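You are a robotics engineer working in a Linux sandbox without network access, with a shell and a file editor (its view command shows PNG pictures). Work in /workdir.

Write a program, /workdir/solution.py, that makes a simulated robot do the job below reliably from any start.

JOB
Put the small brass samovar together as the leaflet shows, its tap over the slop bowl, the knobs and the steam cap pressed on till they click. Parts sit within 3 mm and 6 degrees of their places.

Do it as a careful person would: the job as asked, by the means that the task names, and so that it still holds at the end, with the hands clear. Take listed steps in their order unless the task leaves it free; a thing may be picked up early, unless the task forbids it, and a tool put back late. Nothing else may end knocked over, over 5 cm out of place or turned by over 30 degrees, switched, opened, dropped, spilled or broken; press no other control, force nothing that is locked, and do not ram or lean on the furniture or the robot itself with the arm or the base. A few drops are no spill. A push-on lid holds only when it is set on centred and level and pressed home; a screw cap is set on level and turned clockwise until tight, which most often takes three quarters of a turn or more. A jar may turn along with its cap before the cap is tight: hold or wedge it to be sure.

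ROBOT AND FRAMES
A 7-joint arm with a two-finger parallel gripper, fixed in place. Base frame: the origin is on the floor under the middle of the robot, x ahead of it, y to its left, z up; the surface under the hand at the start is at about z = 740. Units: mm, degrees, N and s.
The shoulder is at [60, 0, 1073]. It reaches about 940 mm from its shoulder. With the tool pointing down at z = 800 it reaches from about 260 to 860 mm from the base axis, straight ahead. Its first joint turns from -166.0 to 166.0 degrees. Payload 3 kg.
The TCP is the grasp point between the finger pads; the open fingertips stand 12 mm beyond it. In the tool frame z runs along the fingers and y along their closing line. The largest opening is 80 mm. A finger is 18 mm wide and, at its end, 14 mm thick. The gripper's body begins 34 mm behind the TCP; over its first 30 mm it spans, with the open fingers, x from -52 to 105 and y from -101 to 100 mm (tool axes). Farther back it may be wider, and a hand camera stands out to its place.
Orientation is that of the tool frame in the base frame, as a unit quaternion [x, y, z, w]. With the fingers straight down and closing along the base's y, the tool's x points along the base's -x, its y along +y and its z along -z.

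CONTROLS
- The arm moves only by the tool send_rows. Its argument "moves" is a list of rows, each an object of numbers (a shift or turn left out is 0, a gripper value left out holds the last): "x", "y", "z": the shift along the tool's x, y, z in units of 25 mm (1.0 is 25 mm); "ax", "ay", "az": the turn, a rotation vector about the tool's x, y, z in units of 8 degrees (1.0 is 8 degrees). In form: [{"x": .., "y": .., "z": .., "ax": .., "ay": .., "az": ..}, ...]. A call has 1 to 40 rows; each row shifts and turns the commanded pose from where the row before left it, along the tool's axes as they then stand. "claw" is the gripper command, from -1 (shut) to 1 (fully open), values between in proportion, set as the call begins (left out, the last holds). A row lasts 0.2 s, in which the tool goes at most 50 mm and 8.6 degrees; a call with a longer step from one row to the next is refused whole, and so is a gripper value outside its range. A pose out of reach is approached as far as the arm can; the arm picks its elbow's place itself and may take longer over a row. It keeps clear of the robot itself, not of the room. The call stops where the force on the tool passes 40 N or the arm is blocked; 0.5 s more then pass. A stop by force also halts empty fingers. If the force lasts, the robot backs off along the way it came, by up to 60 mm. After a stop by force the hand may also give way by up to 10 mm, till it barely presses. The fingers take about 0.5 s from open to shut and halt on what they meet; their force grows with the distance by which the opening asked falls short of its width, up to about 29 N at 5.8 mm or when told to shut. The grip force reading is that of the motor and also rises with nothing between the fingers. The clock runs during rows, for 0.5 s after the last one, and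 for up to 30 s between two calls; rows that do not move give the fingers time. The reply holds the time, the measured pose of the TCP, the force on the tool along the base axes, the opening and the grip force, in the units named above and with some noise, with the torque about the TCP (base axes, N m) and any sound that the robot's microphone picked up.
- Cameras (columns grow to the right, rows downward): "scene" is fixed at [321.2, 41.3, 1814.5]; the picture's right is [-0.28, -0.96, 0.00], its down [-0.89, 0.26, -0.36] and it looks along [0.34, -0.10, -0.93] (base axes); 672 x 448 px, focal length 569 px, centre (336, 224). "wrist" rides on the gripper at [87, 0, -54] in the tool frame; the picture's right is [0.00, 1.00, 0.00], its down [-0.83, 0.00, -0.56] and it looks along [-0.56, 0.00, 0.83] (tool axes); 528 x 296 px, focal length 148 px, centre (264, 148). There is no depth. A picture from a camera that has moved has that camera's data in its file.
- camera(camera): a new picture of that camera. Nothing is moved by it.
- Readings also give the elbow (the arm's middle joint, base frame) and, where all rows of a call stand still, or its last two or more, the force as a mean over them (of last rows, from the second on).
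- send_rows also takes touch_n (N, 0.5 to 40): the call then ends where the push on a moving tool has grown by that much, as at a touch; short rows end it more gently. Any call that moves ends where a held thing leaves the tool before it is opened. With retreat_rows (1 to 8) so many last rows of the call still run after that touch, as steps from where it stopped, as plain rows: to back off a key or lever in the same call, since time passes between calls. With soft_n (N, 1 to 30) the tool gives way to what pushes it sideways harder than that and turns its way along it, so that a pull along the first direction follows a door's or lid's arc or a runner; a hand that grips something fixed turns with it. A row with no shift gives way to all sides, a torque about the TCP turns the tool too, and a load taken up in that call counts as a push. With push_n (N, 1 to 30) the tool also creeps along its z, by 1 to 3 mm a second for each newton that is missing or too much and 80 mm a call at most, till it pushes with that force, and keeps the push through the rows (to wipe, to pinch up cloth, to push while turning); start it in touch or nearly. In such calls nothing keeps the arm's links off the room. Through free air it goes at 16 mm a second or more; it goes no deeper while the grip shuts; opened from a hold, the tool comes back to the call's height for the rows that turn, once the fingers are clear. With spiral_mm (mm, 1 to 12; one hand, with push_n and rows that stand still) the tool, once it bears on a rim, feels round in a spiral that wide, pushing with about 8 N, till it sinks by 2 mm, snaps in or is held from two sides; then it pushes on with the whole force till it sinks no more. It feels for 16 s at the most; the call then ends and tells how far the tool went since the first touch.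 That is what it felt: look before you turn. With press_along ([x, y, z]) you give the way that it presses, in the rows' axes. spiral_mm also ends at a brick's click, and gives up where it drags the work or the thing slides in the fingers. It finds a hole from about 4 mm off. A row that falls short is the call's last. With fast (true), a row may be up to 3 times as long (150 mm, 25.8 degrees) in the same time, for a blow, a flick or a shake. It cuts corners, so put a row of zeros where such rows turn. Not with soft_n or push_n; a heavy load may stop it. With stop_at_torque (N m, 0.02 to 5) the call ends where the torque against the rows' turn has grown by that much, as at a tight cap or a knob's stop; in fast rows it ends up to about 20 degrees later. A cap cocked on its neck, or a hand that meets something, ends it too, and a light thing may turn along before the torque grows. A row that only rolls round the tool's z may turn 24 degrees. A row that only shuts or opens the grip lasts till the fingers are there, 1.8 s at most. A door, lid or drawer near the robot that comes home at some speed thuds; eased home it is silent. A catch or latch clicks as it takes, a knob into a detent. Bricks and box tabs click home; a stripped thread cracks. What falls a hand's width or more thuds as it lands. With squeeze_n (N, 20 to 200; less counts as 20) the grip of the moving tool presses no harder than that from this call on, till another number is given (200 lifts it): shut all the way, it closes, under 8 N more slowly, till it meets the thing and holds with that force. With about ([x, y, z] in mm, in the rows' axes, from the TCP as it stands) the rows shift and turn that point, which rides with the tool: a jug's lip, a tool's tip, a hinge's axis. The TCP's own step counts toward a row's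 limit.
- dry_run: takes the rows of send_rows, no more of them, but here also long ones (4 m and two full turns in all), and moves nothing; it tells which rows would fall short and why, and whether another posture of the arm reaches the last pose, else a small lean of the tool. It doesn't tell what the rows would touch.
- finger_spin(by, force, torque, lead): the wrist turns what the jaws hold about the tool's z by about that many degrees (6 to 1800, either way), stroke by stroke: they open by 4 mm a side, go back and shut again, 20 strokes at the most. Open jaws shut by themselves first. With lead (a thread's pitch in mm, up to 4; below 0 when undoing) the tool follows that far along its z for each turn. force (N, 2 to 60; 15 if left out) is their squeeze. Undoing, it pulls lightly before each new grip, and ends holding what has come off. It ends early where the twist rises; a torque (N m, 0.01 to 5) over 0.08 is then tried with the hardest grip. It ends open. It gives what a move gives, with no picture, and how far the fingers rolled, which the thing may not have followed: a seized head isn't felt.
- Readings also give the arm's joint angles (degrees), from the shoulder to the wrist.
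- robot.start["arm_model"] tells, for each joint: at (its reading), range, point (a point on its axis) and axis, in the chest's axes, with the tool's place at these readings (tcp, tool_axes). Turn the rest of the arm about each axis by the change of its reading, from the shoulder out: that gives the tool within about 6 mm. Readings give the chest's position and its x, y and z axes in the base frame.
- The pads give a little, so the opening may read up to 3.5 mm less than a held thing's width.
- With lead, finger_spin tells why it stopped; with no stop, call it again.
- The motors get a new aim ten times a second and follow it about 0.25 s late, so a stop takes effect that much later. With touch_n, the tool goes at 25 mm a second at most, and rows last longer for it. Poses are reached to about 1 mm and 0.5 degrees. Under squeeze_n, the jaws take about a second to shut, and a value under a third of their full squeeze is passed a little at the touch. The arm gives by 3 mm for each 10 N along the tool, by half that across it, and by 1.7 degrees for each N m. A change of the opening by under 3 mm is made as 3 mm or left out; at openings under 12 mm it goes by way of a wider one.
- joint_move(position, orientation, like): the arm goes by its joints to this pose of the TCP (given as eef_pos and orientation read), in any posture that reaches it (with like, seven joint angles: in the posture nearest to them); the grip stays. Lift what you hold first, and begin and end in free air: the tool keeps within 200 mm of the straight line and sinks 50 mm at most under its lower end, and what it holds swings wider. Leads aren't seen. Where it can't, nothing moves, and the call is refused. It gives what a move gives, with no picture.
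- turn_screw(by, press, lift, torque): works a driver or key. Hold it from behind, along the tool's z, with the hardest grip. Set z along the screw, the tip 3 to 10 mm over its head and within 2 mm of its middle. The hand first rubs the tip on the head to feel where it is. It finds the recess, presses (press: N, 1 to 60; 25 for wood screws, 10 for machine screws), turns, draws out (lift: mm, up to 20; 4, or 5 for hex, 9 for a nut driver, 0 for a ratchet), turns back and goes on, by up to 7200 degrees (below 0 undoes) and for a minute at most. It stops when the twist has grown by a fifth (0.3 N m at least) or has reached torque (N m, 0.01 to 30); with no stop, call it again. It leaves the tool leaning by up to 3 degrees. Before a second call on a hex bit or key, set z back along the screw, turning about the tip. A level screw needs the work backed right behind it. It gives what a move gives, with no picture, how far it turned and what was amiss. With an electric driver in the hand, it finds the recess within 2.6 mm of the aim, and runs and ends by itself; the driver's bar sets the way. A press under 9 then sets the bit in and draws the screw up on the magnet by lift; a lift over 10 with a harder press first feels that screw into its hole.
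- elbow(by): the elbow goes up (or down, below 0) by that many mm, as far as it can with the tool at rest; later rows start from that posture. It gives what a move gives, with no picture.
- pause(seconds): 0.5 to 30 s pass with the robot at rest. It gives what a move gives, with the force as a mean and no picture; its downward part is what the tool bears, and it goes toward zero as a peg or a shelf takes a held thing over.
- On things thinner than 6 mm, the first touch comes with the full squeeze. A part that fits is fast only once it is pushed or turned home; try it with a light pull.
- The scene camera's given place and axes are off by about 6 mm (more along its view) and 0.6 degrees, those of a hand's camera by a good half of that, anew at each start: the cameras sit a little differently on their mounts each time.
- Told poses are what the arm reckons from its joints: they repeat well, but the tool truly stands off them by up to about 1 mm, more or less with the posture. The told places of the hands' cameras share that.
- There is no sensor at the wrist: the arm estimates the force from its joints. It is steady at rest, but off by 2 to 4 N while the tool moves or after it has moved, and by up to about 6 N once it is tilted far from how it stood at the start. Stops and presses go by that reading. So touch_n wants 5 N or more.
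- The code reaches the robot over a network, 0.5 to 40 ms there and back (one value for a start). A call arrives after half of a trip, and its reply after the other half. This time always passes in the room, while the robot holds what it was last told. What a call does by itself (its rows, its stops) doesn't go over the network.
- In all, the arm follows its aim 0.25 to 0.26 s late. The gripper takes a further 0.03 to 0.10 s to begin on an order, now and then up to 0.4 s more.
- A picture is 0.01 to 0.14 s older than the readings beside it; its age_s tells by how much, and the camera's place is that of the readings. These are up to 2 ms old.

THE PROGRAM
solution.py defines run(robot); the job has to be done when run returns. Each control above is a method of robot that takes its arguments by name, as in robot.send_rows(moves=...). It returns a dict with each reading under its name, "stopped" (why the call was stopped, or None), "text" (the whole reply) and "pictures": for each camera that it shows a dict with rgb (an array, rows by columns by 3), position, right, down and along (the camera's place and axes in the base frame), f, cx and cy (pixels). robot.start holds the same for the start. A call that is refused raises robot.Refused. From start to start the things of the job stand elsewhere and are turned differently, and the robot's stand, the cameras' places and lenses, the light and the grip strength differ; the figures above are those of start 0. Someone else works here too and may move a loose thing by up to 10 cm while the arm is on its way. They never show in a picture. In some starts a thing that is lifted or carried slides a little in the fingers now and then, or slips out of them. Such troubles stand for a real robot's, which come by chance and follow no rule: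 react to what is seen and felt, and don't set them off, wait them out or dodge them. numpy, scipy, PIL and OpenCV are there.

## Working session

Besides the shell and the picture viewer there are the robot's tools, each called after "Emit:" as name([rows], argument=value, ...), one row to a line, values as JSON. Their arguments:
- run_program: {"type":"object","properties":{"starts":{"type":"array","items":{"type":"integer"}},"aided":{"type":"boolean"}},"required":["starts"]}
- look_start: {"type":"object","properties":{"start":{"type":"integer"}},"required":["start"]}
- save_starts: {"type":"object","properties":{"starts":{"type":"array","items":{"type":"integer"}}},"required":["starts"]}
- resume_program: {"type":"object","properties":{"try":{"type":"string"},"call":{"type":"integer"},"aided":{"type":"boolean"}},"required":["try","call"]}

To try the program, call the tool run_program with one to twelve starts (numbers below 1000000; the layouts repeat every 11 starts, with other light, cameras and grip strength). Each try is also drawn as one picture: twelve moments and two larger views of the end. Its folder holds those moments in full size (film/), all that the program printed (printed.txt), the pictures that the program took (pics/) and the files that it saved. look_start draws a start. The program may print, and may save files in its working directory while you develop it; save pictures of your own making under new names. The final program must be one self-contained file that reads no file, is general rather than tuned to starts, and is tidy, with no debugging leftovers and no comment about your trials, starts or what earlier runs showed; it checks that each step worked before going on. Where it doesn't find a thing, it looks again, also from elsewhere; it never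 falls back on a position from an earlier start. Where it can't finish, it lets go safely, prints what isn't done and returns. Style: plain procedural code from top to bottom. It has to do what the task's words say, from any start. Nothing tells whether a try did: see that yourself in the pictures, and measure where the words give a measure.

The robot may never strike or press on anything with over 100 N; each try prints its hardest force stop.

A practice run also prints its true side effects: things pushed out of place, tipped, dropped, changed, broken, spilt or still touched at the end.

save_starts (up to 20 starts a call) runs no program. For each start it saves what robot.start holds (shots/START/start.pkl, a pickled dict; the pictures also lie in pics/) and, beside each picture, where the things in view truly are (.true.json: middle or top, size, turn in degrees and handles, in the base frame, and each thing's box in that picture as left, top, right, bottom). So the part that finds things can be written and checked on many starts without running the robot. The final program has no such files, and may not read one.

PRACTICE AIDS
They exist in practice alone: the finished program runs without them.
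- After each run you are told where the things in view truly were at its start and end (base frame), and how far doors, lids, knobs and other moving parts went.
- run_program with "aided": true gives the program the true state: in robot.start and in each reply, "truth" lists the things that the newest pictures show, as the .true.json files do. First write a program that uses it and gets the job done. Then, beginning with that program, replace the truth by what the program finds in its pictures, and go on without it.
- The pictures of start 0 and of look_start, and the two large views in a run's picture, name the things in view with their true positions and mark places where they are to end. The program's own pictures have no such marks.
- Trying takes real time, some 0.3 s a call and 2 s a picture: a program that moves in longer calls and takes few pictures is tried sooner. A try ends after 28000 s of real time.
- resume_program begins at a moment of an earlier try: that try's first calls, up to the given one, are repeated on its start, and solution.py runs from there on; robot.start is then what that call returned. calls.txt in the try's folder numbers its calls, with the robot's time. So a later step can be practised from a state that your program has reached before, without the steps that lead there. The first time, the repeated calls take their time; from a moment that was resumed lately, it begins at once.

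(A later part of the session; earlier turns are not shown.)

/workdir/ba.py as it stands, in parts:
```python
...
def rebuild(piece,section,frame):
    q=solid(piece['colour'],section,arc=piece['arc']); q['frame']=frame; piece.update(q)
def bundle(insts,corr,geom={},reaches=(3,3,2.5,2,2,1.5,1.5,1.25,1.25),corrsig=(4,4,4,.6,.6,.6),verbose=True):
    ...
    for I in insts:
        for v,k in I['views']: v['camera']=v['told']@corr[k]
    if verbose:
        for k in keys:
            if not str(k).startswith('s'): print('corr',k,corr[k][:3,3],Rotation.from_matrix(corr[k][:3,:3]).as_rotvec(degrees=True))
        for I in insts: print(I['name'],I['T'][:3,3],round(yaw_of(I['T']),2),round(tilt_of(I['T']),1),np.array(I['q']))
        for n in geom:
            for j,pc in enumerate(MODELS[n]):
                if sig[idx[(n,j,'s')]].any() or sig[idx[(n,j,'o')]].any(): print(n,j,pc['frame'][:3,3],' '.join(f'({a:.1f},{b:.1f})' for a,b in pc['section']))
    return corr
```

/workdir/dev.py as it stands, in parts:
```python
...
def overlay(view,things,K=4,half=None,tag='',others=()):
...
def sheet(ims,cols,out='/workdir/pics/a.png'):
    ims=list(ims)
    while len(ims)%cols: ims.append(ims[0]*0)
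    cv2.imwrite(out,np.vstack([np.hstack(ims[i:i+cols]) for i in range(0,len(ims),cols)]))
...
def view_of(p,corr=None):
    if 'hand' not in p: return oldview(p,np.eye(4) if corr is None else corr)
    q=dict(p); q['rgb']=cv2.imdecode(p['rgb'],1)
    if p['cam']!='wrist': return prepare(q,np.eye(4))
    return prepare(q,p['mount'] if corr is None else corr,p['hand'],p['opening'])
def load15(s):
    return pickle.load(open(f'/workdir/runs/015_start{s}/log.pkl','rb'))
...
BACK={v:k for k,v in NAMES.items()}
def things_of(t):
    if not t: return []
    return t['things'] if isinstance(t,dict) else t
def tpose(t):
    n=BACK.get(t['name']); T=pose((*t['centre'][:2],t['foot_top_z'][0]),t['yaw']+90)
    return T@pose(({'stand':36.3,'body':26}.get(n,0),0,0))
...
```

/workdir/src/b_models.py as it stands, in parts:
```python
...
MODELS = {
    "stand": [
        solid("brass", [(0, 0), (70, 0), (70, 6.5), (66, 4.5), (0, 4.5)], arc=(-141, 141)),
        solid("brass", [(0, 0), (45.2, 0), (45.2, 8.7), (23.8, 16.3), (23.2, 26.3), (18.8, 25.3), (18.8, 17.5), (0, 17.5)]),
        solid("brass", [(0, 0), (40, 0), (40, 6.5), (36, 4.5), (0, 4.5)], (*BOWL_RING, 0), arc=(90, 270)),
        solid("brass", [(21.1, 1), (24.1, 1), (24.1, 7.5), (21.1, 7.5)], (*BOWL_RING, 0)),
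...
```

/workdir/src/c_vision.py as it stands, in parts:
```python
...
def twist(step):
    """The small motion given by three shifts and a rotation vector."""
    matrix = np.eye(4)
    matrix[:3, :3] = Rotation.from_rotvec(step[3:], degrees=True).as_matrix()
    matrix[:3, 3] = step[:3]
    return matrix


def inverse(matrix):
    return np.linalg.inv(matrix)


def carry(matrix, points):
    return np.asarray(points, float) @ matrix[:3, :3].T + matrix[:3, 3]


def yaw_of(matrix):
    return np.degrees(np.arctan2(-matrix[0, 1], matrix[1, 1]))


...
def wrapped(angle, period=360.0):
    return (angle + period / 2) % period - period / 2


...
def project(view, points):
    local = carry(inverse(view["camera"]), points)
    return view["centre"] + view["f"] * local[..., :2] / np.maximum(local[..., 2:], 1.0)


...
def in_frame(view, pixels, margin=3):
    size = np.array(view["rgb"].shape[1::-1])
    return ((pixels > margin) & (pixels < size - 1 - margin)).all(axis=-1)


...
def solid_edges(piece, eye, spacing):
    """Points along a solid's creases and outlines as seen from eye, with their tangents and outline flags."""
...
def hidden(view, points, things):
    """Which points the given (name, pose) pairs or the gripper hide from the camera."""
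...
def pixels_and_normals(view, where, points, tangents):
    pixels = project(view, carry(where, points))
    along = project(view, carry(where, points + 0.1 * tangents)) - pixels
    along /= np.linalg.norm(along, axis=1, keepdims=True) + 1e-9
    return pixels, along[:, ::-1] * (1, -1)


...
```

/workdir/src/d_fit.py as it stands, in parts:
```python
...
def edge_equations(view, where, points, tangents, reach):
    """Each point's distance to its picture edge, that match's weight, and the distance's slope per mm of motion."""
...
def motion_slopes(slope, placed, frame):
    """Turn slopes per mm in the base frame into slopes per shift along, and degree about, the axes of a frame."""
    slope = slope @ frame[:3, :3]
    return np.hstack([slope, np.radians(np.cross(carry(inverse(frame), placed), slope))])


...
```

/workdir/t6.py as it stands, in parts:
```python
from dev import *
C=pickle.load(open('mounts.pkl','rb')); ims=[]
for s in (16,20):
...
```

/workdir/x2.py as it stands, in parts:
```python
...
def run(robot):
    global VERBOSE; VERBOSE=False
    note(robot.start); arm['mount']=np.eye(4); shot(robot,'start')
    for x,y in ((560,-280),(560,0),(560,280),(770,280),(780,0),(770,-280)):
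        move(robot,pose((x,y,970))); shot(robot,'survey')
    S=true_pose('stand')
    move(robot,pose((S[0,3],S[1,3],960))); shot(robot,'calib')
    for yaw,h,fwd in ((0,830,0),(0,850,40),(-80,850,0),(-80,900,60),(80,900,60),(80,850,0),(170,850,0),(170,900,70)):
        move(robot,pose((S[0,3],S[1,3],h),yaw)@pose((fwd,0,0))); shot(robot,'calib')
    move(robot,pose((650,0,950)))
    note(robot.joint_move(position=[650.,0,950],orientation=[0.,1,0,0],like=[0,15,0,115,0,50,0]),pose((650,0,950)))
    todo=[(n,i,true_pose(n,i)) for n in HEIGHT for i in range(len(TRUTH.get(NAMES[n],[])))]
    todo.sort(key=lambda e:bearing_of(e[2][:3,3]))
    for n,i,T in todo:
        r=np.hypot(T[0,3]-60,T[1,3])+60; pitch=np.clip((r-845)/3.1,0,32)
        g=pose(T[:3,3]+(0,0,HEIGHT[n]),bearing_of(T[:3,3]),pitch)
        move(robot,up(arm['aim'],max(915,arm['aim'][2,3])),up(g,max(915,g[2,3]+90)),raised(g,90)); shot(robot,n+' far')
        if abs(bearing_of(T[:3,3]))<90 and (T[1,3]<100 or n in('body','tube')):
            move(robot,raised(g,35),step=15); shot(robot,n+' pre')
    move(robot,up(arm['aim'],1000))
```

View /workdir/pics/a.png

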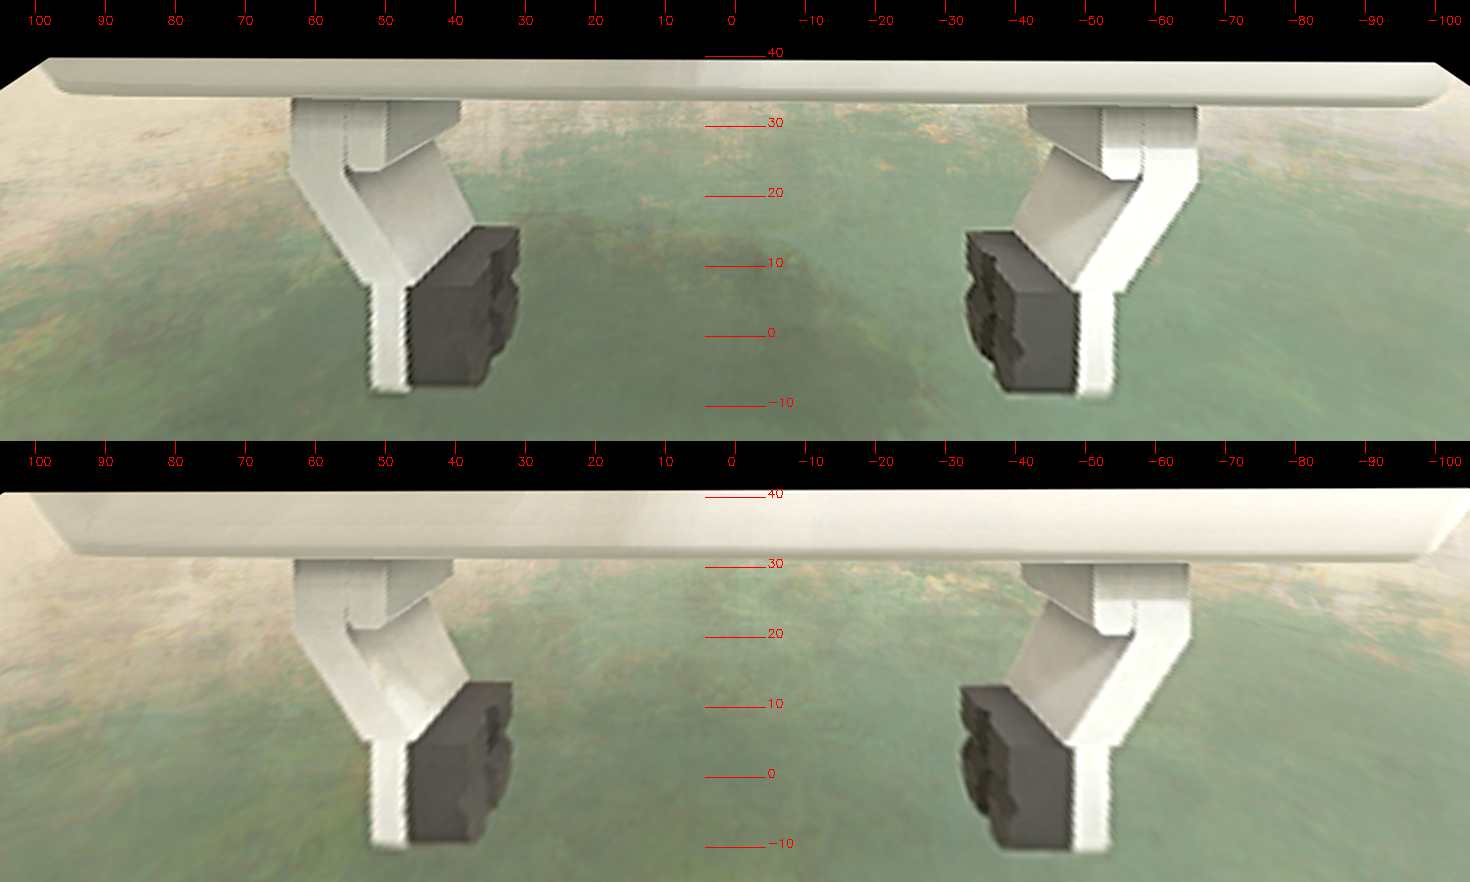

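```bash
cd /workdir; cat > gba.py <<'EOF'
from dev import *
from ba import rebuild
SEG=np.array([[(-9,13,-6),(-9,13,5)],[(-9,7.4,-6),(-9,7.4,5)],[(-9,0,-8.3),(-9,6,-8.3)],[(-9,15.3,9),(-9,23,21.5)],[(-9,24.3,25),(-9,24.3,30)],
  [(9,1.5,6.8),(9,6,6.8)],[(-7,7.4,6.8),(7,7.4,6.8)],[(9,8.5,9),(9,14,18)],[(-12,-35,34),(-12,40,34)]],float)
def seg_points(seg,opening):
    f=np.linspace(0,1,8)[:,None,None]; P=(seg[:,0]+f*(seg[:,1]-seg[:,0])).transpose(1,0,2)+(0,opening/2,0); t=np.repeat((seg[:,1]-seg[:,0])[:,None],8,1); t=t/np.linalg.norm(t,axis=2,keepdims=True)
    return P,t
def gba(starts,C,insts,seg,geom,reaches,intr,segsig=.7,free_intr=False):
    idx={}; sig=[]
    def add(k,s): idx[k]=np.arange(len(sig),len(sig)+len(s)); sig.extend(s)
    for s in starts: add(('c',s),[4,4,4,.6,.6,.6])
    add('intr',[1,1,1,.01] if free_intr else [0]*4)
    for j in range(len(seg)):
        add(('g',j),[0,segsig,segsig]*2 if j<8 else [3,0,3]*2)
    for i,I in enumerate(insts): add(('i',i),I['free'])
    for n,g in geom.items():
        for j,pc in enumerate(MODELS[n]):
            S=np.full(pc['section'].shape,float(g.get(('s',j),g.get('s',0) if j==0 else 0))); S[pc['section'][:,0]==0,0]=0
            if j==0: S[pc['section'][:,1]==0,1]=0
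            add((n,j,'s'),S.ravel()); add((n,j,'o'),g.get(('o',j),[0]*3))
    sig=np.array(sig,float); tot=np.zeros(len(sig))
    for reach in reaches:
        A=np.eye(len(sig)); b=-tot.copy(); Q={}
        def acc(cols,J,sh,w):
            cols=np.concatenate(cols); J=np.hstack(J)*sig[cols]; A[np.ix_(cols,cols)]+=J.T@(J*w[:,None]); b[cols]+=J.T@(sh*w)
        def intrJ(v,W,T,P,t):
            px,nm=pixels_and_normals(v,T,P,t); u=(px-v['centre'])/v['f']; nu=(nm*u).sum(1)
            return np.column_stack([nm,nu,0*nu*(u*u).sum(1)*v['f']])
        for s in starts:
            L=LOGS[s]
            for k,p in enumerate(L):
                if k==0: continue
                v=view_of(p,C[s]); v['centre']=v['centre']+intr[:2]; v['f']+=intr[2]; eye=v['camera'][:3,3]
                H=v['told']@inverse(NOM); v['hand']=H
                if k%3==0:
                  Pa,ta=seg_points(seg,v['opening'])
                  for j in range(len(seg)):
                    for m in (1,-1):
                        M=np.array([1,m,1]); P=Pa[j]*M; t=ta[j]*M; W=carry(H,P); ok=in_frame(v,project(v,W))
                        if ok.sum()<2: continue
                        sh,w,sl=edge_equations(v,H,P,t,reach*(2 if j==8 else 1)); w=w*ok; f=np.linspace(0,1,8)[:,None]; sl2=sl@H[:3,:3]*M
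                        acc([idx[('c',s)],idx[('g',j)],idx['intr']],[-motion_slopes(sl,W,v['camera']),np.hstack([sl2*(1-f),sl2*f]),intrJ(v,W,H,P,t)],sh,w*(1 if j<8 else .5)); Q.setdefault(('g',j),[]).append(w.mean())
                mine=[(i,I) for i,I in enumerate(insts) if I['start']==s and k in I['pics']]
                for i,I in mine:
                    n,T=I['name'],I['T']; d=np.linalg.norm(eye-T[:3,3])
                    if d>(380 if n in('stand','body','lid','ring') else 270) or not in_frame(v,project(v,T[:3,3]),10): continue
                    oth=[(J['name'],J['T']) for _,J in mine if np.linalg.norm(J['T'][:3,3]-T[:3,3])<170]
                    for j,pc in enumerate(MODELS[n]):
                        P,t,o=solid_edges(pc,carry(inverse(T),eye),2*d/v['f']); W=carry(T,P)
                        keep=in_frame(v,project(v,W))
                        if keep.any(): keep[keep]=~hidden(v,W[keep],oth)
                        if keep.sum()<2: continue
                        P,t,W=P[keep],t[keep],W[keep]
                        sh,w,sl=edge_equations(v,T,P,t,reach); Q.setdefault(n,[]).extend(w); w=w*.3
                        cols=[idx[('c',s)],idx[('i',i)],idx['intr']]; J=[-motion_slopes(sl,W,v['camera']),motion_slopes(sl,W,T),intrJ(v,W,T,P,t)]
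                        if n in geom:
                            F=T@pc['frame']; loc=carry(inverse(F),W); r=np.hypot(loc[:,0],loc[:,1]); sl2=sl@F[:3,:3]
                            dr=(sl2[:,0]*loc[:,0]+sl2[:,1]*loc[:,1])/np.maximum(r,1e-6); dz=sl2[:,2]
                            S=pc['section']; D=np.roll(S,-1,0)-S; q=np.stack([r,loc[:,2]],1)[:,None]-S
                            f=np.clip((q*D).sum(2)/(D*D).sum(1),0,1); e=np.linalg.norm(q-f[...,None]*D,axis=2).argmin(1); f=f[np.arange(len(e)),e]
                            G=np.zeros((len(P),len(S),2)); rr=np.arange(len(P))
                            for ee,ff in ((e,1-f),((e+1)%len(S),f)): G[rr,ee,0]+=ff*dr; G[rr,ee,1]+=ff*dz
                            cols+=[idx[(n,j,'s')],idx[(n,j,'o')]]; J+=[G.reshape(len(P),-1),sl@T[:3,:3]]
                        acc(cols,J,sh,w)
        d=np.linalg.solve(A,b); tot+=d; d=d*sig
        for s in starts: C[s]=C[s]@twist(d[idx[('c',s)]])
        intr+=d[idx['intr']]
        for j in range(len(seg)): seg[j]+=d[idx[('g',j)]].reshape(2,3)
        for i,I in enumerate(insts): I['T']=I['T']@twist(d[idx[('i',i)]])
        for n in geom:
            for j,pc in enumerate(MODELS[n]):
                fr=pc['frame'].copy(); fr[:3,3]+=d[idx[(n,j,'o')]]
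                rebuild(pc,np.maximum(pc['section']+d[idx[(n,j,'s')]].reshape(-1,2),0),fr)
        print(reach,intr,{k if isinstance(k,str) else k[1]:round(float(np.mean(q)),2) for k,q in Q.items()},flush=True)
LOGS={s:load15(s) for s in range(11,23)}
def told(p):
    t=np.eye(4); t[:3]=np.array([p[k] for k in ("right","down","along","position")]).T; t[:3,:3]=Rotation.from_matrix(t[:3,:3]).as_matrix(); return t
_all=[inverse(p['hand'])@told(p) for L in LOGS.values() for p in L]
NOM=np.eye(4); NOM[:3,3]=np.mean([a[:3,3] for a in _all],0); NOM[:3,:3]=Rotation.from_matrix([a[:3,:3] for a in _all]).mean().as_matrix()
def make_insts():
    insts=[]
    for s,L in LOGS.items():
        seen={}
        for k,p in enumerate(L):
            for t in things_of(p['truth']):
                if t['name'] in BACK: seen.setdefault((t['name'],tuple(t['centre'])),(t,[]))[1].append(k)
        for (nm,c),(t,ks) in seen.items():
            if len(ks)<3: continue
            n=BACK[nm]; insts.append(dict(start=s,name=n,T=tpose(t),T0=tpose(t),pics=set(ks),free=[1,1,0,0,0,1.0*(n in('stand','body','lid','teapot','key'))]))
    return insts
def report(C,insts,seg):
    V=np.array([[*M[:3,3],*Rotation.from_matrix(M[:3,:3]).as_rotvec(degrees=True)] for M in C.values()]); print(V); print('mean',V.mean(0),'sd',V.std(0)); print(seg.reshape(-1,6))
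    for n in MODELS:
        e=np.array([[*(I['T']-I['T0'])[:2,3],wrapped(yaw_of(I['T'])-yaw_of(I['T0']))] for I in insts if I['name']==n])
        if len(e): print(n,len(e),e.mean(0),e.std(0))
if __name__=='__main__':
    print(NOM); C=pickle.load(open('mounts.pkl','rb')); insts=make_insts(); intr=np.zeros(4); t0=time.time()
    gba(list(LOGS),C,insts,SEG,{},(3.5,3,2.5,2,1.5,1.5),intr); print(time.time()-t0)
    report(C,insts,SEG); pickle.dump((C,insts,SEG,intr),open('gba1.pkl','wb'))
EOF
OMP_NUM_THREADS=1 timeout 570 python3 gba.py
```

```text
[[  0.     0.83   0.56 -86.61]
 [  1.    -0.     0.    -0.1 ]
 [  0.     0.56  -0.83  54.41]
 [  0.     0.     0.     1.  ]]
3.5 [0. 0. 0. 0.] {0: 0.37, 1: 0.45, 2: 0.35, 3: 0.25, 4: 0.23, 5: 0.13, 6: 0.16, 7: 0.33, 8: 0.28, 'body': 0.38, 'stand': 0.44, 'ring': 0.42, 'lid': 0.37, 'crown': 0.37, 'teapot': 0.29, 'china lid': 0.36, 'steam cap': 0.34, 'sieve': 0.38, 'key': 0.31, 'knob': 0.36, 'slop bowl': 0.38, 'ash cup': 0.4, 'collar': 0.4, 'grate': 0.44, 'tube': 0.31}
3 [0. 0. 0. 0.] {0: 0.41, 1: 0.49, 2: 0.35, 3: 0.41, 4: 0.27, 5: 0.11, 6: 0.16, 7: 0.41, 8: 0.32, 'body': 0.36, 'stand': 0.41, 'ring': 0.39, 'lid': 0.36, 'crown': 0.35, 'teapot': 0.28, 'china lid': 0.37, 'steam cap': 0.36, 'sieve': 0.39, 'key': 0.3, 'knob': 0.36, 'slop bowl': 0.37, 'ash cup': 0.41, 'collar': 0.38, 'grate': 0.46, 'tube': 0.32}
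2.5 [0. 0. 0. 0.] {0: 0.41, 1: 0.5, 2: 0.34, 3: 0.45, 4: 0.27, 5: 0.1, 6: 0.16, 7: 0.42, 8: 0.32, 'body': 0.33, 'stand': 0.38, 'ring': 0.35, 'lid': 0.33, 'crown': 0.32, 'teapot': 0.25, 'china lid': 0.35, 'steam cap': 0.34, 'sieve': 0.38, 'key': 0.29, 'knob': 0.34, 'slop bowl': 0.35, 'ash cup': 0.41, 'collar': 0.35, 'grate': 0.44, 'tube': 0.3}
2 [0. 0. 0. 0.] {0: 0.39, 1: 0.49, 2: 0.31, 3: 0.46, 4: 0.24, 5: 0.1, 6: 0.14, 7: 0.4, 8: 0.3, 'body': 0.28, 'stand': 0.32, 'ring': 0.29, 'lid': 0.29, 'crown': 0.28, 'teapot': 0.21, 'china lid': 0.31, 'steam cap': 0.3, 'sieve': 0.34, 'key': 0.25, 'knob': 0.29, 'slop bowl': 0.31, 'ash cup': 0.38, 'collar': 0.3, 'grate': 0.39, 'tube': 0.26}
1.5 [0. 0. 0. 0.] {0: 0.34, 1: 0.45, 2: 0.26, 3: 0.42, 4: 0.21, 5: 0.1, 6: 0.12, 7: 0.35, 8: 0.27, 'body': 0.23, 'stand': 0.26, 'ring': 0.23, 'lid': 0.23, 'crown': 0.22, 'teapot': 0.17, 'china lid': 0.25, 'steam cap': 0.25, 'sieve': 0.28, 'key': 0.2, 'knob': 0.24, 'slop bowl': 0.26, 'ash cup': 0.32, 'collar': 0.24, 'grate': 0.33, 'tube': 0.21}
1.5 [0. 0. 0. 0.] {0: 0.36, 1: 0.46, 2: 0.27, 3: 0.44, 4: 0.22, 5: 0.12, 6: 0.14, 7: 0.36, 8: 0.28, 'body': 0.23, 'stand': 0.26, 'ring': 0.23, 'lid': 0.23, 'crown': 0.23, 'teapot': 0.17, 'china lid': 0.25, 'steam cap': 0.25, 'sieve': 0.28, 'key': 0.2, 'knob': 0.24, 'slop bowl': 0.26, 'ash cup': 0.33, 'collar': 0.24, 'grate': 0.33, 'tube': 0.21}
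147.65842247009277
[[ 3.57 -1.78 -2.12  0.9  -0.23  0.23]
 [-0.04  0.25  3.58  0.22 -0.02 -0.1 ]
 [ 0.64  0.77 -0.36  0.49 -0.4  -0.14]
 [-2.79  4.75  5.16  0.64 -0.2  -0.23]
 [ 0.88  0.44  5.53 -0.62  0.31  0.07]
 [ 0.27 -0.31  0.27  0.18 -0.21 -0.03]
 [ 0.01 -3.72  0.74  0.15  0.04 -0.53]
 [ 1.2   4.12  4.82 -0.09 -0.06  0.32]
 [ 0.92  3.55  4.11  0.89  0.1   0.33]
 [ 2.37 -1.98 -5.    0.3  -0.55  0.01]
 [-1.6   0.52 -2.37  0.17 -0.15 -0.03]
 [ 0.16 -0.75  1.19  0.46 -0.48  0.06]]
mean [ 0.47  0.49  1.3   0.31 -0.15 -0.  ] sd [1.57 2.45 3.26 0.4  0.24 0.23]
[[ -9.    13.35  -6.    -9.    13.35   5.  ]
 [ -9.     7.82  -6.    -9.     7.95   4.99]
 [ -9.    -0.    -8.48  -9.     5.99  -8.65]
 [ -9.    16.19   8.42  -9.    24.27  20.66]
 [ -9.    24.9   25.03  -9.    24.66  30.02]
 [  9.     1.57   5.66   9.     6.06   5.88]
 [ -7.     6.92   6.61   7.     6.96   6.58]
 [  9.     8.59   8.95   9.    13.56  18.24]
 [ -6.55 -35.    32.32  -7.96  40.    32.54]]
stand 13 [-0.07 -0.03 -0.04] [0.29 0.41 0.22]
slop bowl 12 [0.39 0.08 0.  ] [0.45 0.37 0.  ]
ash cup 12 [0.38 0.5  0.  ] [0.32 0.4  0.  ]
collar 12 [0.08 0.16 0.  ] [0.34 0.4  0.  ]
grate 12 [0.4  0.25 0.  ] [0.31 0.43 0.  ]
body 12 [-0.    0.1  -0.01] [0.28 0.5  0.14]
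tube 12 [0.13 0.44 0.  ] [0.27 0.36 0.  ]
key 13 [ 0.26 -0.11  0.01] [0.26 0.33 0.05]
ring 12 [-0.02  0.05  0.  ] [0.24 0.24 0.  ]
lid 12 [0.22 0.04 0.07] [0.41 0.45 0.2 ]
knob 24 [ 0.35 -0.06  0.  ] [0.48 0.3  0.  ]
steam cap 6 [0.19 0.18 0.  ] [0.29 0.24 0.  ]
crown 12 [ 0.25 -0.09  0.  ] [0.36 0.37 0.  ]
teapot 13 [0.23 0.06 0.39] [0.3  0.27 0.19]
sieve 12 [0.51 0.06 0.  ] [0.45 0.35 0.  ]
china lid 12 [ 0.49 -0.07  0.  ] [0.58 0.29 0.  ]
```

```bash
cd /workdir; cat > t7.py <<'EOF'
from gba import *
C,insts,seg,intr=pickle.load(open('gba1.pkl','rb'))
ims=[]
for s,k in ((12,2),(16,8),(16,11),(20,13)):
    p=LOGS[s][k]; v=view_of(p,C[s]); mine=[(I['name'],I['T']) for I in insts if I['start']==s and k in I['pics']]
    im=overlay(v,[m for m in mine if np.linalg.norm(m[1][:3,3]-v['camera'][:3,3])<400],3,None,f'{s} {k}')
    ims.append(im[150:800,300:1300])
sheet(ims,2)
EOF
python3 t7.py
```

```text
(no output)
```

View /workdir/pics/a.png

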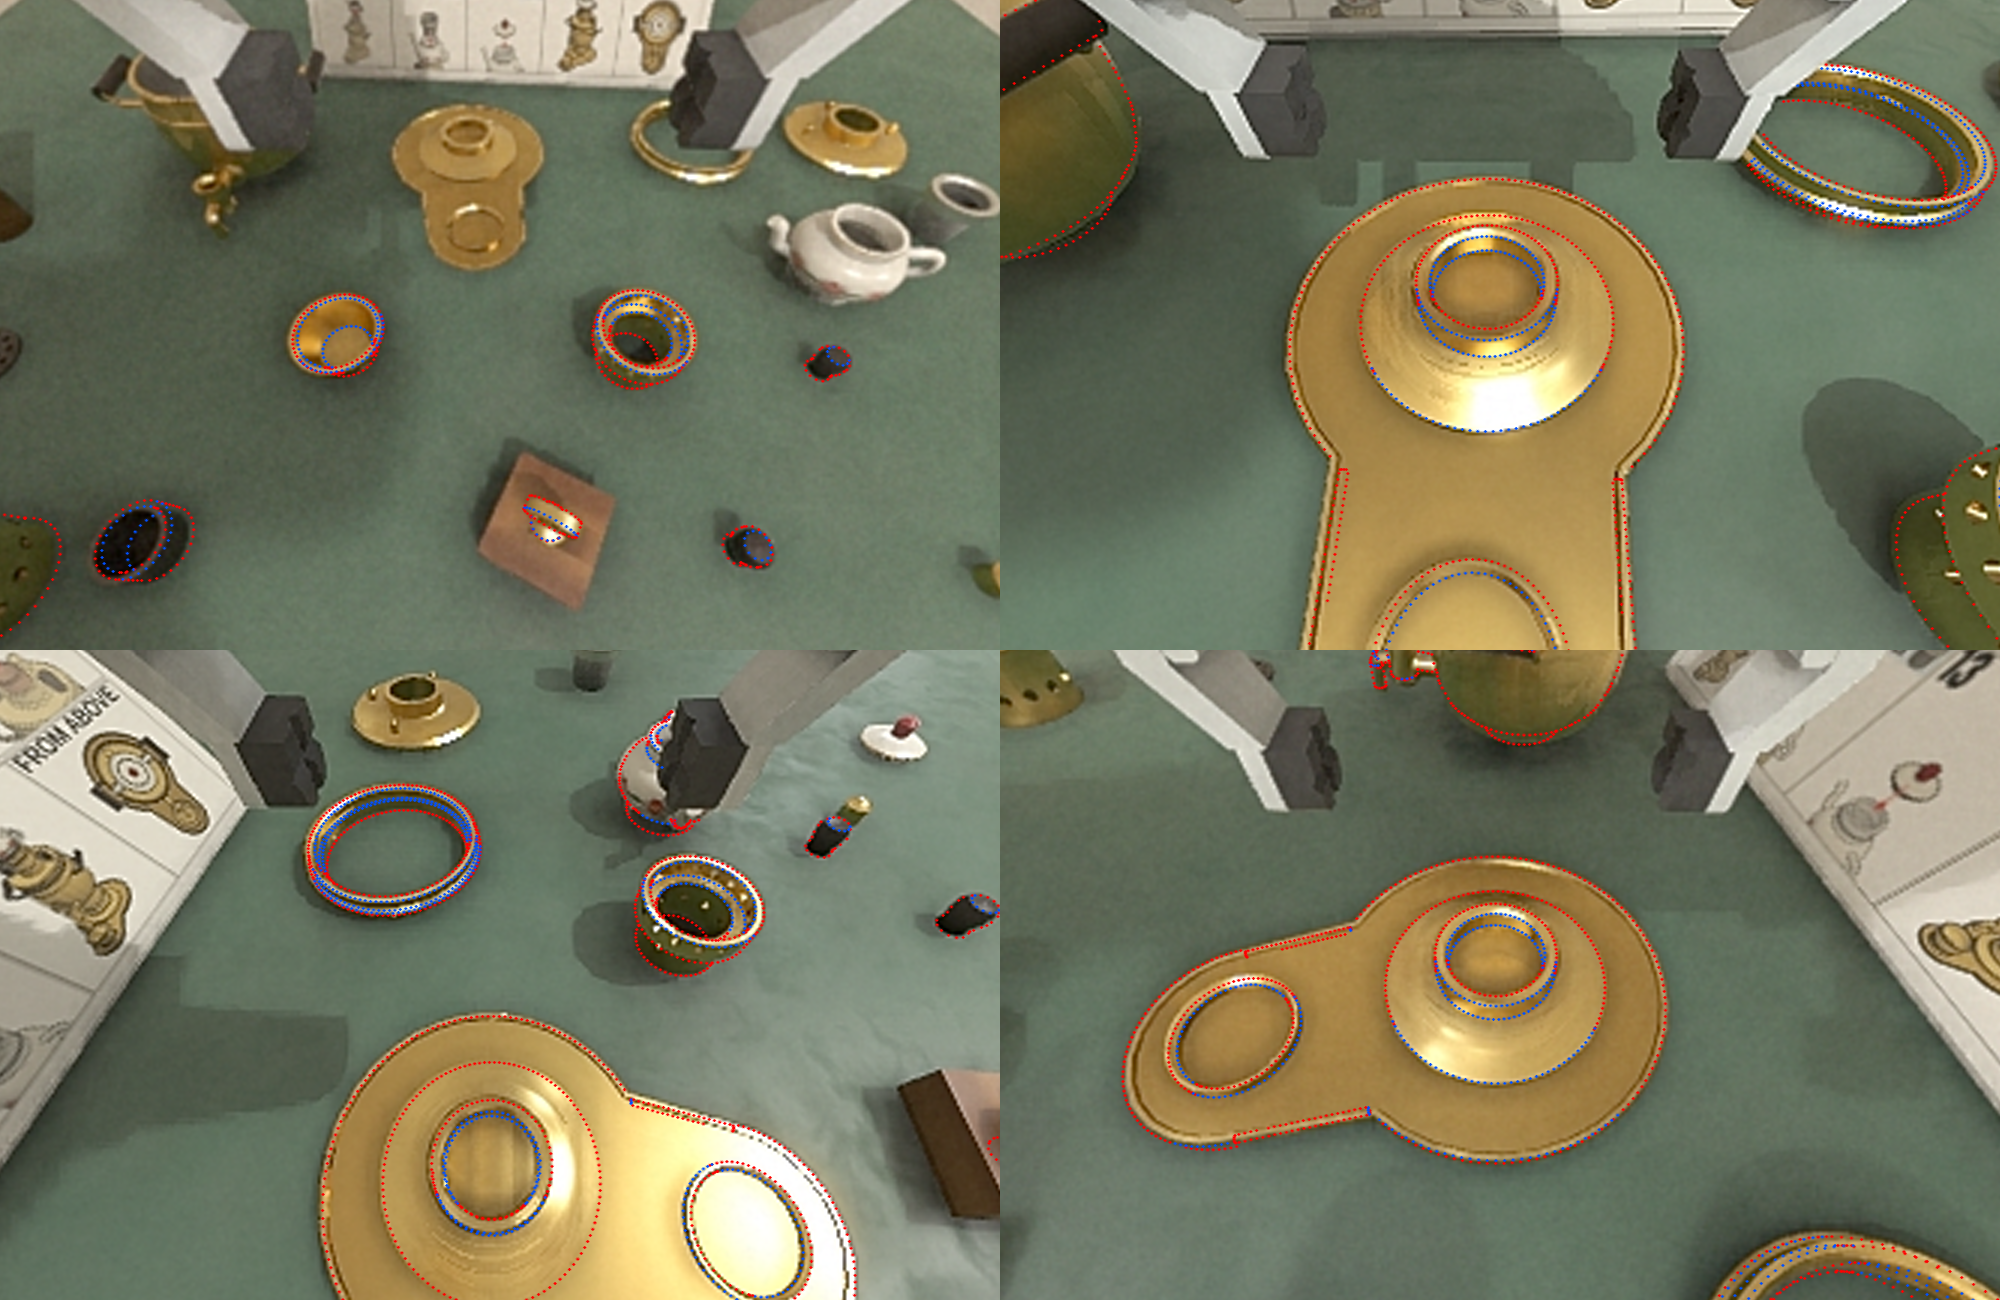

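```bash
cd /workdir; cat > t8.py <<'EOF'
from gba import *
C,insts,seg,intr=pickle.load(open('gba1.pkl','rb'))
geom={n:{'s':.7} for n in MODELS}
geom['stand'].update({('s',1):.7,('s',2):.7,('s',3):.7,('o',4):[0,1,0],('o',5):[0,1,0],('o',3):[.7,0,0],('o',2):[.7,0,0]})
geom['key'].update({('s',1):.7,('o',1):[1,0,1]}); geom['china lid'][('s',1)]=.7
geom['body'].update({('s',1):.5,('o',1):[.7,0,0],('o',6):[0,.7,.7],('o',7):[0,.7,.7]})
geom['lid'].update({('o',1):[0,.5,0],('o',2):[0,.5,0],('o',3):[.5,0,0]})
for j in range(1,9): geom['teapot'][('o',j)]=[0,1.5,1.5]
gba(list(LOGS),C,insts,seg,geom,(2.5,2.5,2.5,2.5,2,2,2,2,2,1.5,1.5,1.5,1.5,1.5),intr,free_intr=True)
report(C,insts,seg); pickle.dump((C,insts,seg,intr,MODELS),open('gba2.pkl','wb'))
for n in MODELS:
    for j,pc in enumerate(MODELS[n]): print(n,j,pc['frame'][:3,3],' '.join(f'({a:.1f},{b:.1f})' for a,b in pc['section']))
EOF
OMP_NUM_THREADS=1 timeout 570 python3 t8.py | cut -c1-400 | tail -92
```

```text
2.5 [0.04 0.01 0.07 0.  ] {0: 0.52, 1: 0.55, 2: 0.41, 3: 0.6, 4: 0.32, 5: 0.29, 6: 0.31, 7: 0.55, 8: 0.41, 'body': 0.37, 'stand': 0.4, 'ring': 0.37, 'lid': 0.38, 'crown': 0.37, 'teapot': 0.28, 'china lid': 0.45, 'steam cap': 0.42, 'sieve': 0.44, 'key': 0.32, 'knob': 0.45, 'slop bowl': 0.45, 'ash cup': 0.48, 'collar': 0.38, 'grate': 0.51, 'tube': 0.34}
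2.5 [0.06 0.03 0.11 0.  ] {0: 0.54, 1: 0.58, 2: 0.42, 3: 0.61, 4: 0.35, 5: 0.37, 6: 0.4, 7: 0.57, 8: 0.41, 'body': 0.39, 'stand': 0.41, 'ring': 0.39, 'lid': 0.41, 'crown': 0.39, 'teapot': 0.3, 'china lid': 0.5, 'steam cap': 0.46, 'sieve': 0.46, 'key': 0.34, 'knob': 0.51, 'slop bowl': 0.49, 'ash cup': 0.51, 'collar': 0.42, 'grate': 0.52, 'tube': 0.37}
2.5 [0.08 0.03 0.16 0.  ] {0: 0.55, 1: 0.6, 2: 0.44, 3: 0.62, 4: 0.37, 5: 0.4, 6: 0.44, 7: 0.58, 8: 0.41, 'body': 0.41, 'stand': 0.41, 'ring': 0.42, 'lid': 0.43, 'crown': 0.42, 'teapot': 0.32, 'china lid': 0.53, 'steam cap': 0.5, 'sieve': 0.49, 'key': 0.35, 'knob': 0.54, 'slop bowl': 0.51, 'ash cup': 0.54, 'collar': 0.45, 'grate': 0.53, 'tube': 0.39}
2 [0.09 0.04 0.17 0.  ] {0: 0.51, 1: 0.57, 2: 0.4, 3: 0.56, 4: 0.35, 5: 0.37, 6: 0.42, 7: 0.53, 8: 0.39, 'body': 0.36, 'stand': 0.36, 'ring': 0.38, 'lid': 0.4, 'crown': 0.38, 'teapot': 0.29, 'china lid': 0.49, 'steam cap': 0.47, 'sieve': 0.46, 'key': 0.32, 'knob': 0.5, 'slop bowl': 0.47, 'ash cup': 0.5, 'collar': 0.41, 'grate': 0.48, 'tube': 0.36}
2 [0.1  0.04 0.17 0.  ] {0: 0.52, 1: 0.58, 2: 0.42, 3: 0.56, 4: 0.36, 5: 0.38, 6: 0.44, 7: 0.53, 8: 0.39, 'body': 0.37, 'stand': 0.37, 'ring': 0.41, 'lid': 0.41, 'crown': 0.39, 'teapot': 0.31, 'china lid': 0.51, 'steam cap': 0.48, 'sieve': 0.48, 'key': 0.33, 'knob': 0.52, 'slop bowl': 0.48, 'ash cup': 0.52, 'collar': 0.43, 'grate': 0.49, 'tube': 0.37}
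2 [0.1  0.05 0.16 0.  ] {0: 0.54, 1: 0.61, 2: 0.44, 3: 0.56, 4: 0.36, 5: 0.39, 6: 0.46, 7: 0.54, 8: 0.39, 'body': 0.38, 'stand': 0.38, 'ring': 0.42, 'lid': 0.43, 'crown': 0.41, 'teapot': 0.32, 'china lid': 0.52, 'steam cap': 0.5, 'sieve': 0.5, 'key': 0.34, 'knob': 0.53, 'slop bowl': 0.49, 'ash cup': 0.53, 'collar': 0.42, 'grate': 0.49, 'tube': 0.38}
2 [0.09 0.05 0.15 0.  ] {0: 0.56, 1: 0.63, 2: 0.47, 3: 0.56, 4: 0.37, 5: 0.4, 6: 0.48, 7: 0.54, 8: 0.4, 'body': 0.39, 'stand': 0.39, 'ring': 0.44, 'lid': 0.44, 'crown': 0.42, 'teapot': 0.34, 'china lid': 0.53, 'steam cap': 0.51, 'sieve': 0.52, 'key': 0.35, 'knob': 0.54, 'slop bowl': 0.5, 'ash cup': 0.53, 'collar': 0.44, 'grate': 0.5, 'tube': 0.39}
2 [0.08 0.04 0.14 0.  ] {0: 0.58, 1: 0.65, 2: 0.49, 3: 0.56, 4: 0.38, 5: 0.41, 6: 0.49, 7: 0.54, 8: 0.41, 'body': 0.39, 'stand': 0.4, 'ring': 0.45, 'lid': 0.44, 'crown': 0.43, 'teapot': 0.35, 'china lid': 0.54, 'steam cap': 0.51, 'sieve': 0.53, 'key': 0.36, 'knob': 0.54, 'slop bowl': 0.51, 'ash cup': 0.54, 'collar': 0.42, 'grate': 0.5, 'tube': 0.4}
1.5 [0.07 0.03 0.11 0.  ] {0: 0.52, 1: 0.58, 2: 0.44, 3: 0.48, 4: 0.32, 5: 0.35, 6: 0.42, 7: 0.47, 8: 0.37, 'body': 0.33, 'stand': 0.34, 'ring': 0.38, 'lid': 0.37, 'crown': 0.36, 'teapot': 0.29, 'china lid': 0.46, 'steam cap': 0.44, 'sieve': 0.46, 'key': 0.3, 'knob': 0.47, 'slop bowl': 0.43, 'ash cup': 0.47, 'collar': 0.33, 'grate': 0.43, 'tube': 0.34}
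1.5 [0.07 0.02 0.09 0.  ] {0: 0.54, 1: 0.6, 2: 0.45, 3: 0.47, 4: 0.33, 5: 0.36, 6: 0.43, 7: 0.47, 8: 0.38, 'body': 0.33, 'stand': 0.34, 'ring': 0.38, 'lid': 0.37, 'crown': 0.37, 'teapot': 0.3, 'china lid': 0.47, 'steam cap': 0.44, 'sieve': 0.46, 'key': 0.31, 'knob': 0.47, 'slop bowl': 0.43, 'ash cup': 0.47, 'collar': 0.33, 'grate': 0.43, 'tube': 0.34}
1.5 [0.06 0.01 0.07 0.  ] {0: 0.55, 1: 0.61, 2: 0.46, 3: 0.47, 4: 0.34, 5: 0.36, 6: 0.43, 7: 0.47, 8: 0.39, 'body': 0.33, 'stand': 0.35, 'ring': 0.39, 'lid': 0.37, 'crown': 0.37, 'teapot': 0.3, 'china lid': 0.47, 'steam cap': 0.45, 'sieve': 0.47, 'key': 0.31, 'knob': 0.48, 'slop bowl': 0.44, 'ash cup': 0.47, 'collar': 0.34, 'grate': 0.43, 'tube': 0.34}
1.5 [0.06 0.   0.06 0.  ] {0: 0.57, 1: 0.63, 2: 0.47, 3: 0.47, 4: 0.35, 5: 0.36, 6: 0.43, 7: 0.47, 8: 0.39, 'body': 0.34, 'stand': 0.36, 'ring': 0.39, 'lid': 0.38, 'crown': 0.37, 'teapot': 0.31, 'china lid': 0.48, 'steam cap': 0.45, 'sieve': 0.47, 'key': 0.31, 'knob': 0.48, 'slop bowl': 0.44, 'ash cup': 0.48, 'collar': 0.4, 'grate': 0.43, 'tube': 0.35}
1.5 [0.05 0.   0.04 0.  ] {0: 0.57, 1: 0.65, 2: 0.48, 3: 0.47, 4: 0.37, 5: 0.37, 6: 0.43, 7: 0.47, 8: 0.39, 'body': 0.34, 'stand': 0.37, 'ring': 0.39, 'lid': 0.38, 'crown': 0.38, 'teapot': 0.31, 'china lid': 0.48, 'steam cap': 0.45, 'sieve': 0.47, 'key': 0.31, 'knob': 0.49, 'slop bowl': 0.44, 'ash cup': 0.49, 'collar': 0.37, 'grate': 0.43, 'tube': 0.35}
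[[ 3.14 -3.51 -3.35  0.44 -0.    0.14]
 [ 0.42 -0.77  5.38  0.14 -0.17  0.01]
 [ 0.84 -0.26 -2.51  0.08 -0.45 -0.1 ]
 [-2.3   3.27  4.14  0.24 -0.41 -0.11]
 [ 0.93 -0.67  6.96 -0.77  0.29  0.1 ]
 [ 0.78 -1.23 -0.35  0.05 -0.35 -0.09]
 [ 0.12 -4.56  2.7   0.12 -0.   -0.49]
 [ 1.07  3.1   4.25 -0.23  0.03  0.33]
 [ 1.2   2.06  4.81  0.75  0.15  0.1 ]
 [ 1.9  -3.19 -6.94 -0.09 -0.37 -0.22]
 [-1.33 -0.8  -3.95 -0.14 -0.25  0.01]
 [ 0.69 -1.84  0.2   0.31 -0.62  0.15]]
mean [ 0.62 -0.7   0.95  0.07 -0.18 -0.01] sd [1.33 2.39 4.22 0.36 0.26 0.2 ]
[[ -9.    14.38  -6.    -9.    14.42   5.  ]
 [ -9.     8.79  -6.03  -9.     9.11   4.96]
 [ -9.    -0.02  -8.89  -9.     5.98  -9.08]
 [ -9.    17.02   7.86  -9.    25.14  20.08]
 [ -9.    26.4   25.09  -9.    26.19  30.08]
 [  9.     1.59   5.08   9.     6.08   5.18]
 [ -7.     7.31   6.22   7.     7.15   6.41]
 [  9.     9.16   8.65   9.    14.13  17.93]
 [ -7.99 -35.    32.64  -8.96  40.    32.78]]
stand 13 [ 0.1   0.01 -0.06] [0.29 0.71 0.36]
slop bowl 12 [0.09 0.12 0.  ] [0.53 0.69 0.  ]
ash cup 12 [0.02 0.41 0.  ] [0.49 0.56 0.  ]
collar 12 [0.01 0.36 0.  ] [0.41 0.66 0.  ]
grate 12 [0.29 0.22 0.  ] [0.46 0.56 0.  ]
body 12 [-0.02  0.26  0.08] [0.41 0.7  0.25]
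tube 12 [0.16 0.6  0.  ] [0.5  0.69 0.  ]
key 13 [ 0.25 -0.11  0.06] [0.55 0.61 0.11]
ring 12 [0.07 0.19 0.  ] [0.65 0.79 0.  ]
lid 12 [0.39 0.01 0.12] [0.69 0.78 0.27]
knob 24 [ 0.02 -0.04  0.  ] [0.58 0.57 0.  ]
steam cap 6 [-0.03  0.34  0.  ] [0.26 0.37 0.  ]
crown 12 [0.12 0.08 0.  ] [0.57 0.59 0.  ]
teapot 13 [ 0.3  -0.06  0.3 ] [0.55 0.72 0.33]
sieve 12 [0.23 0.23 0.  ] [0.54 0.69 0.  ]
china lid 12 [ 0.39 -0.1   0.  ] [0.79 0.48 0.  ]
stand 0 [0. 0. 0.] (0.0,0.0) (69.6,0.0) (71.3,6.4) (66.0,4.5) (0.0,4.5)
stand 1 [0. 0. 0.] (0.0,0.0) (45.5,0.0) (46.1,8.0) (24.6,16.0) (23.4,26.2) (18.9,24.3) (19.1,16.2) (0.0,17.5)
stand 2 [-103.36    0.      0.  ] (0.0,0.0) (39.6,1.0) (40.4,6.7) (36.0,4.5) (0.0,4.5)
stand 3 [-102.75    0.      0.  ] (21.1,1.0) (24.0,1.0) (23.4,7.1) (21.5,6.6)
stand 4 [-57.    41.55   4.7 ] (0.0,0.0) (1.3,0.0) (1.3,45.0) (0.0,45.0)
stand 5 [-57.  -41.6   4.7] (0.0,0.0) (1.3,0.0) (1.3,45.0) (0.0,45.0)
slop bowl 0 [0. 0. 0.] (0.0,0.0) (19.2,0.0) (20.3,7.1) (28.9,25.2) (29.6,27.1) (25.7,27.1) (17.2,4.4) (0.0,4.0)
ash cup 0 [0. 0. 0.] (0.0,0.0) (16.7,0.0) (17.6,1.1) (18.1,21.9) (14.9,22.2) (15.4,3.3) (0.0,3.0)
collar 0 [0. 0. 0.] (25.9,0.0) (29.6,0.0) (28.2,5.0) (30.0,42.9) (29.6,42.5) (30.5,44.3) (25.6,42.4) (25.8,29.0) (19.8,29.1) (20.2,26.1) (24.5,24.0)
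grate 0 [0. 0. 0.] (0.0,0.0) (24.2,0.0) (24.6,3.5) (5.8,4.0) (6.2,21.0) (4.4,22.7) (0.0,23.0)
body 0 [0. 0. 0.] (15.8,0.0) (24.4,0.0) (24.7,9.5) (33.0,12.0) (43.0,15.5) (50.5,23.1) (54.8,33.8) (56.9,45.0) (57.5,56.0) (57.2,68.0) (57.3,79.1) (54.3,91.9) (55.8,95.5) (51.0,96.2) (50.7,80.2) (53.7,56.0) (52.0,40.0) (48.0,29.0) (41.0,21.0) (32.0,16.0) (23.3,13.8) (21.2,21.5) (21.0,21.6) (21.6,12.3) (14.9,12.1)
body 1 [-84.03   0.     0.  ] (0.0,16.0) (9.1,20.8) (10.4,46.5) (7.8,47.4) (5.7,25.9) (0.0,26.0)
body 2 [-50.   0.  30.] (0.0,0.0) (5.0,0.0) (5.0,28.0) (0.0,28.0)
body 3 [-92.   0.  30.] (0.0,0.0) (4.0,0.0) (4.0,9.0) (0.0,9.0)
body 4 [-101.     0.    29.5] (0.0,0.0) (4.0,0.0) (4.0,6.5) (0.0,6.5)
body 5 [-104.5    0.    24. ] (0.0,0.0) (4.0,0.0) (4.0,14.5) (0.0,14.5)
body 6 [-23.    77.86  84.16] (0.0,0.0) (5.8,0.0) (5.8,46.0) (0.0,46.0)
body 7 [-23.   -77.97  84.31] (0.0,0.0) (5.8,0.0) (5.8,46.0) (0.0,46.0)
tube 0 [0. 0. 0.] (16.0,0.0) (17.8,0.0) (18.9,136.6) (15.4,137.1)
key 0 [0. 0. 0.] (0.0,0.0) (4.4,0.0) (5.5,2.0) (5.5,20.0) (8.9,20.1) (9.2,22.8) (5.0,25.0) (0.0,25.0)
key 1 [-3.12  0.   38.38] (0.0,0.0) (13.3,0.0) (13.8,6.1) (0.0,6.0)
ring 0 [0. 0. 0.] (48.0,0.0) (49.6,1.2) (49.7,7.0) (55.9,7.8) (56.6,8.5) (53.9,11.6) (54.6,17.3) (49.1,15.7) (50.5,9.4) (46.8,9.0)
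lid 0 [0. 0. 0.] (45.0,0.0) (49.0,1.2) (48.7,7.0) (55.4,7.2) (54.6,8.8) (52.3,11.9) (28.0,12.8) (23.7,14.4) (24.1,26.2) (19.0,26.2) (19.9,7.2) (45.0,7.0)
lid 1 [ 0.   40.96 10.  ] (0.0,0.0) (2.8,0.0) (2.8,11.0) (0.0,11.0)
lid 2 [  0.   -40.89  10.  ] (0.0,0.0) (2.8,0.0) (2.8,11.0) (0.0,11.0)
lid 3 [40.88  0.    0.  ] (2.0,10.0) (3.6,10.0) (3.6,19.0) (2.0,19.0)
knob 0 [0. 0. 0.] (3.7,0.0) (7.4,0.0) (7.2,5.1) (8.7,13.1) (8.9,17.5) (7.0,21.8) (0.0,22.0) (0.0,12.0) (3.7,12.0)
steam cap 0 [0. 0. 0.] (5.0,0.0) (7.5,0.0) (8.2,13.1) (3.7,17.2) (0.0,17.0) (0.0,11.0) (5.0,11.0)
crown 0 [0. 0. 0.] (20.4,0.0) (23.0,0.0) (22.6,19.8) (29.1,25.5) (30.1,40.2) (27.0,40.1) (26.3,29.7) (19.1,29.9)
teapot 0 [0. 0. 0.] (0.0,0.0) (24.3,0.0) (24.7,9.9) (31.1,15.9) (35.5,21.7) (37.2,28.0) (36.5,34.6) (33.1,41.5) (26.1,46.2) (23.1,47.0) (23.8,56.4) (20.4,56.3) (19.4,45.1) (32.4,30.4) (21.9,11.9) (0.0,12.0)
teapot 1 [ 0.   32.57 22.49] (0.0,0.0) (4.0,0.0) (4.0,13.9) (0.0,13.9)
teapot 2 [ 0.   45.21 27.3 ] (0.0,0.0) (4.0,0.0) (4.0,15.8) (0.0,15.8)
teapot 3 [ 0.   50.76 44.27] (0.0,0.0) (4.0,0.0) (4.0,9.9) (0.0,9.9)
teapot 4 [  0.   -30.76  41.45] (0.0,0.0) (4.0,0.0) (4.0,20.1) (0.0,20.1)
teapot 5 [  0.   -49.5   43.51] (0.0,0.0) (4.0,0.0) (4.0,10.6) (0.0,10.6)
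teapot 6 [  0.   -55.87  36.52] (0.0,0.0) (4.0,0.0) (4.0,8.0) (0.0,8.0)
teapot 7 [  0.   -56.39  29.35] (0.0,0.0) (4.0,0.0) (4.0,8.5) (0.0,8.5)
teapot 8 [  0.   -51.56  23.41] (0.0,0.0) (4.0,0.0) (4.0,20.2) (0.0,20.2)
sieve 0 [0. 0. 0.] (0.0,0.0) (14.7,0.0) (17.4,4.0) (18.9,29.0) (22.7,29.8) (23.3,40.4) (16.8,38.8) (15.2,4.2) (0.0,4.0)
china lid 0 [0. 0. 0.] (0.0,0.0) (15.4,0.0) (16.5,2.0) (16.5,7.0) (22.8,6.8) (23.7,8.8) (16.9,12.9) (6.0,14.5) (0.0,14.5)
china lid 1 [0. 0. 0.] (0.0,12.0) (5.1,12.0) (5.9,19.2) (6.9,24.3) (3.9,28.1) (0.0,28.0)
```

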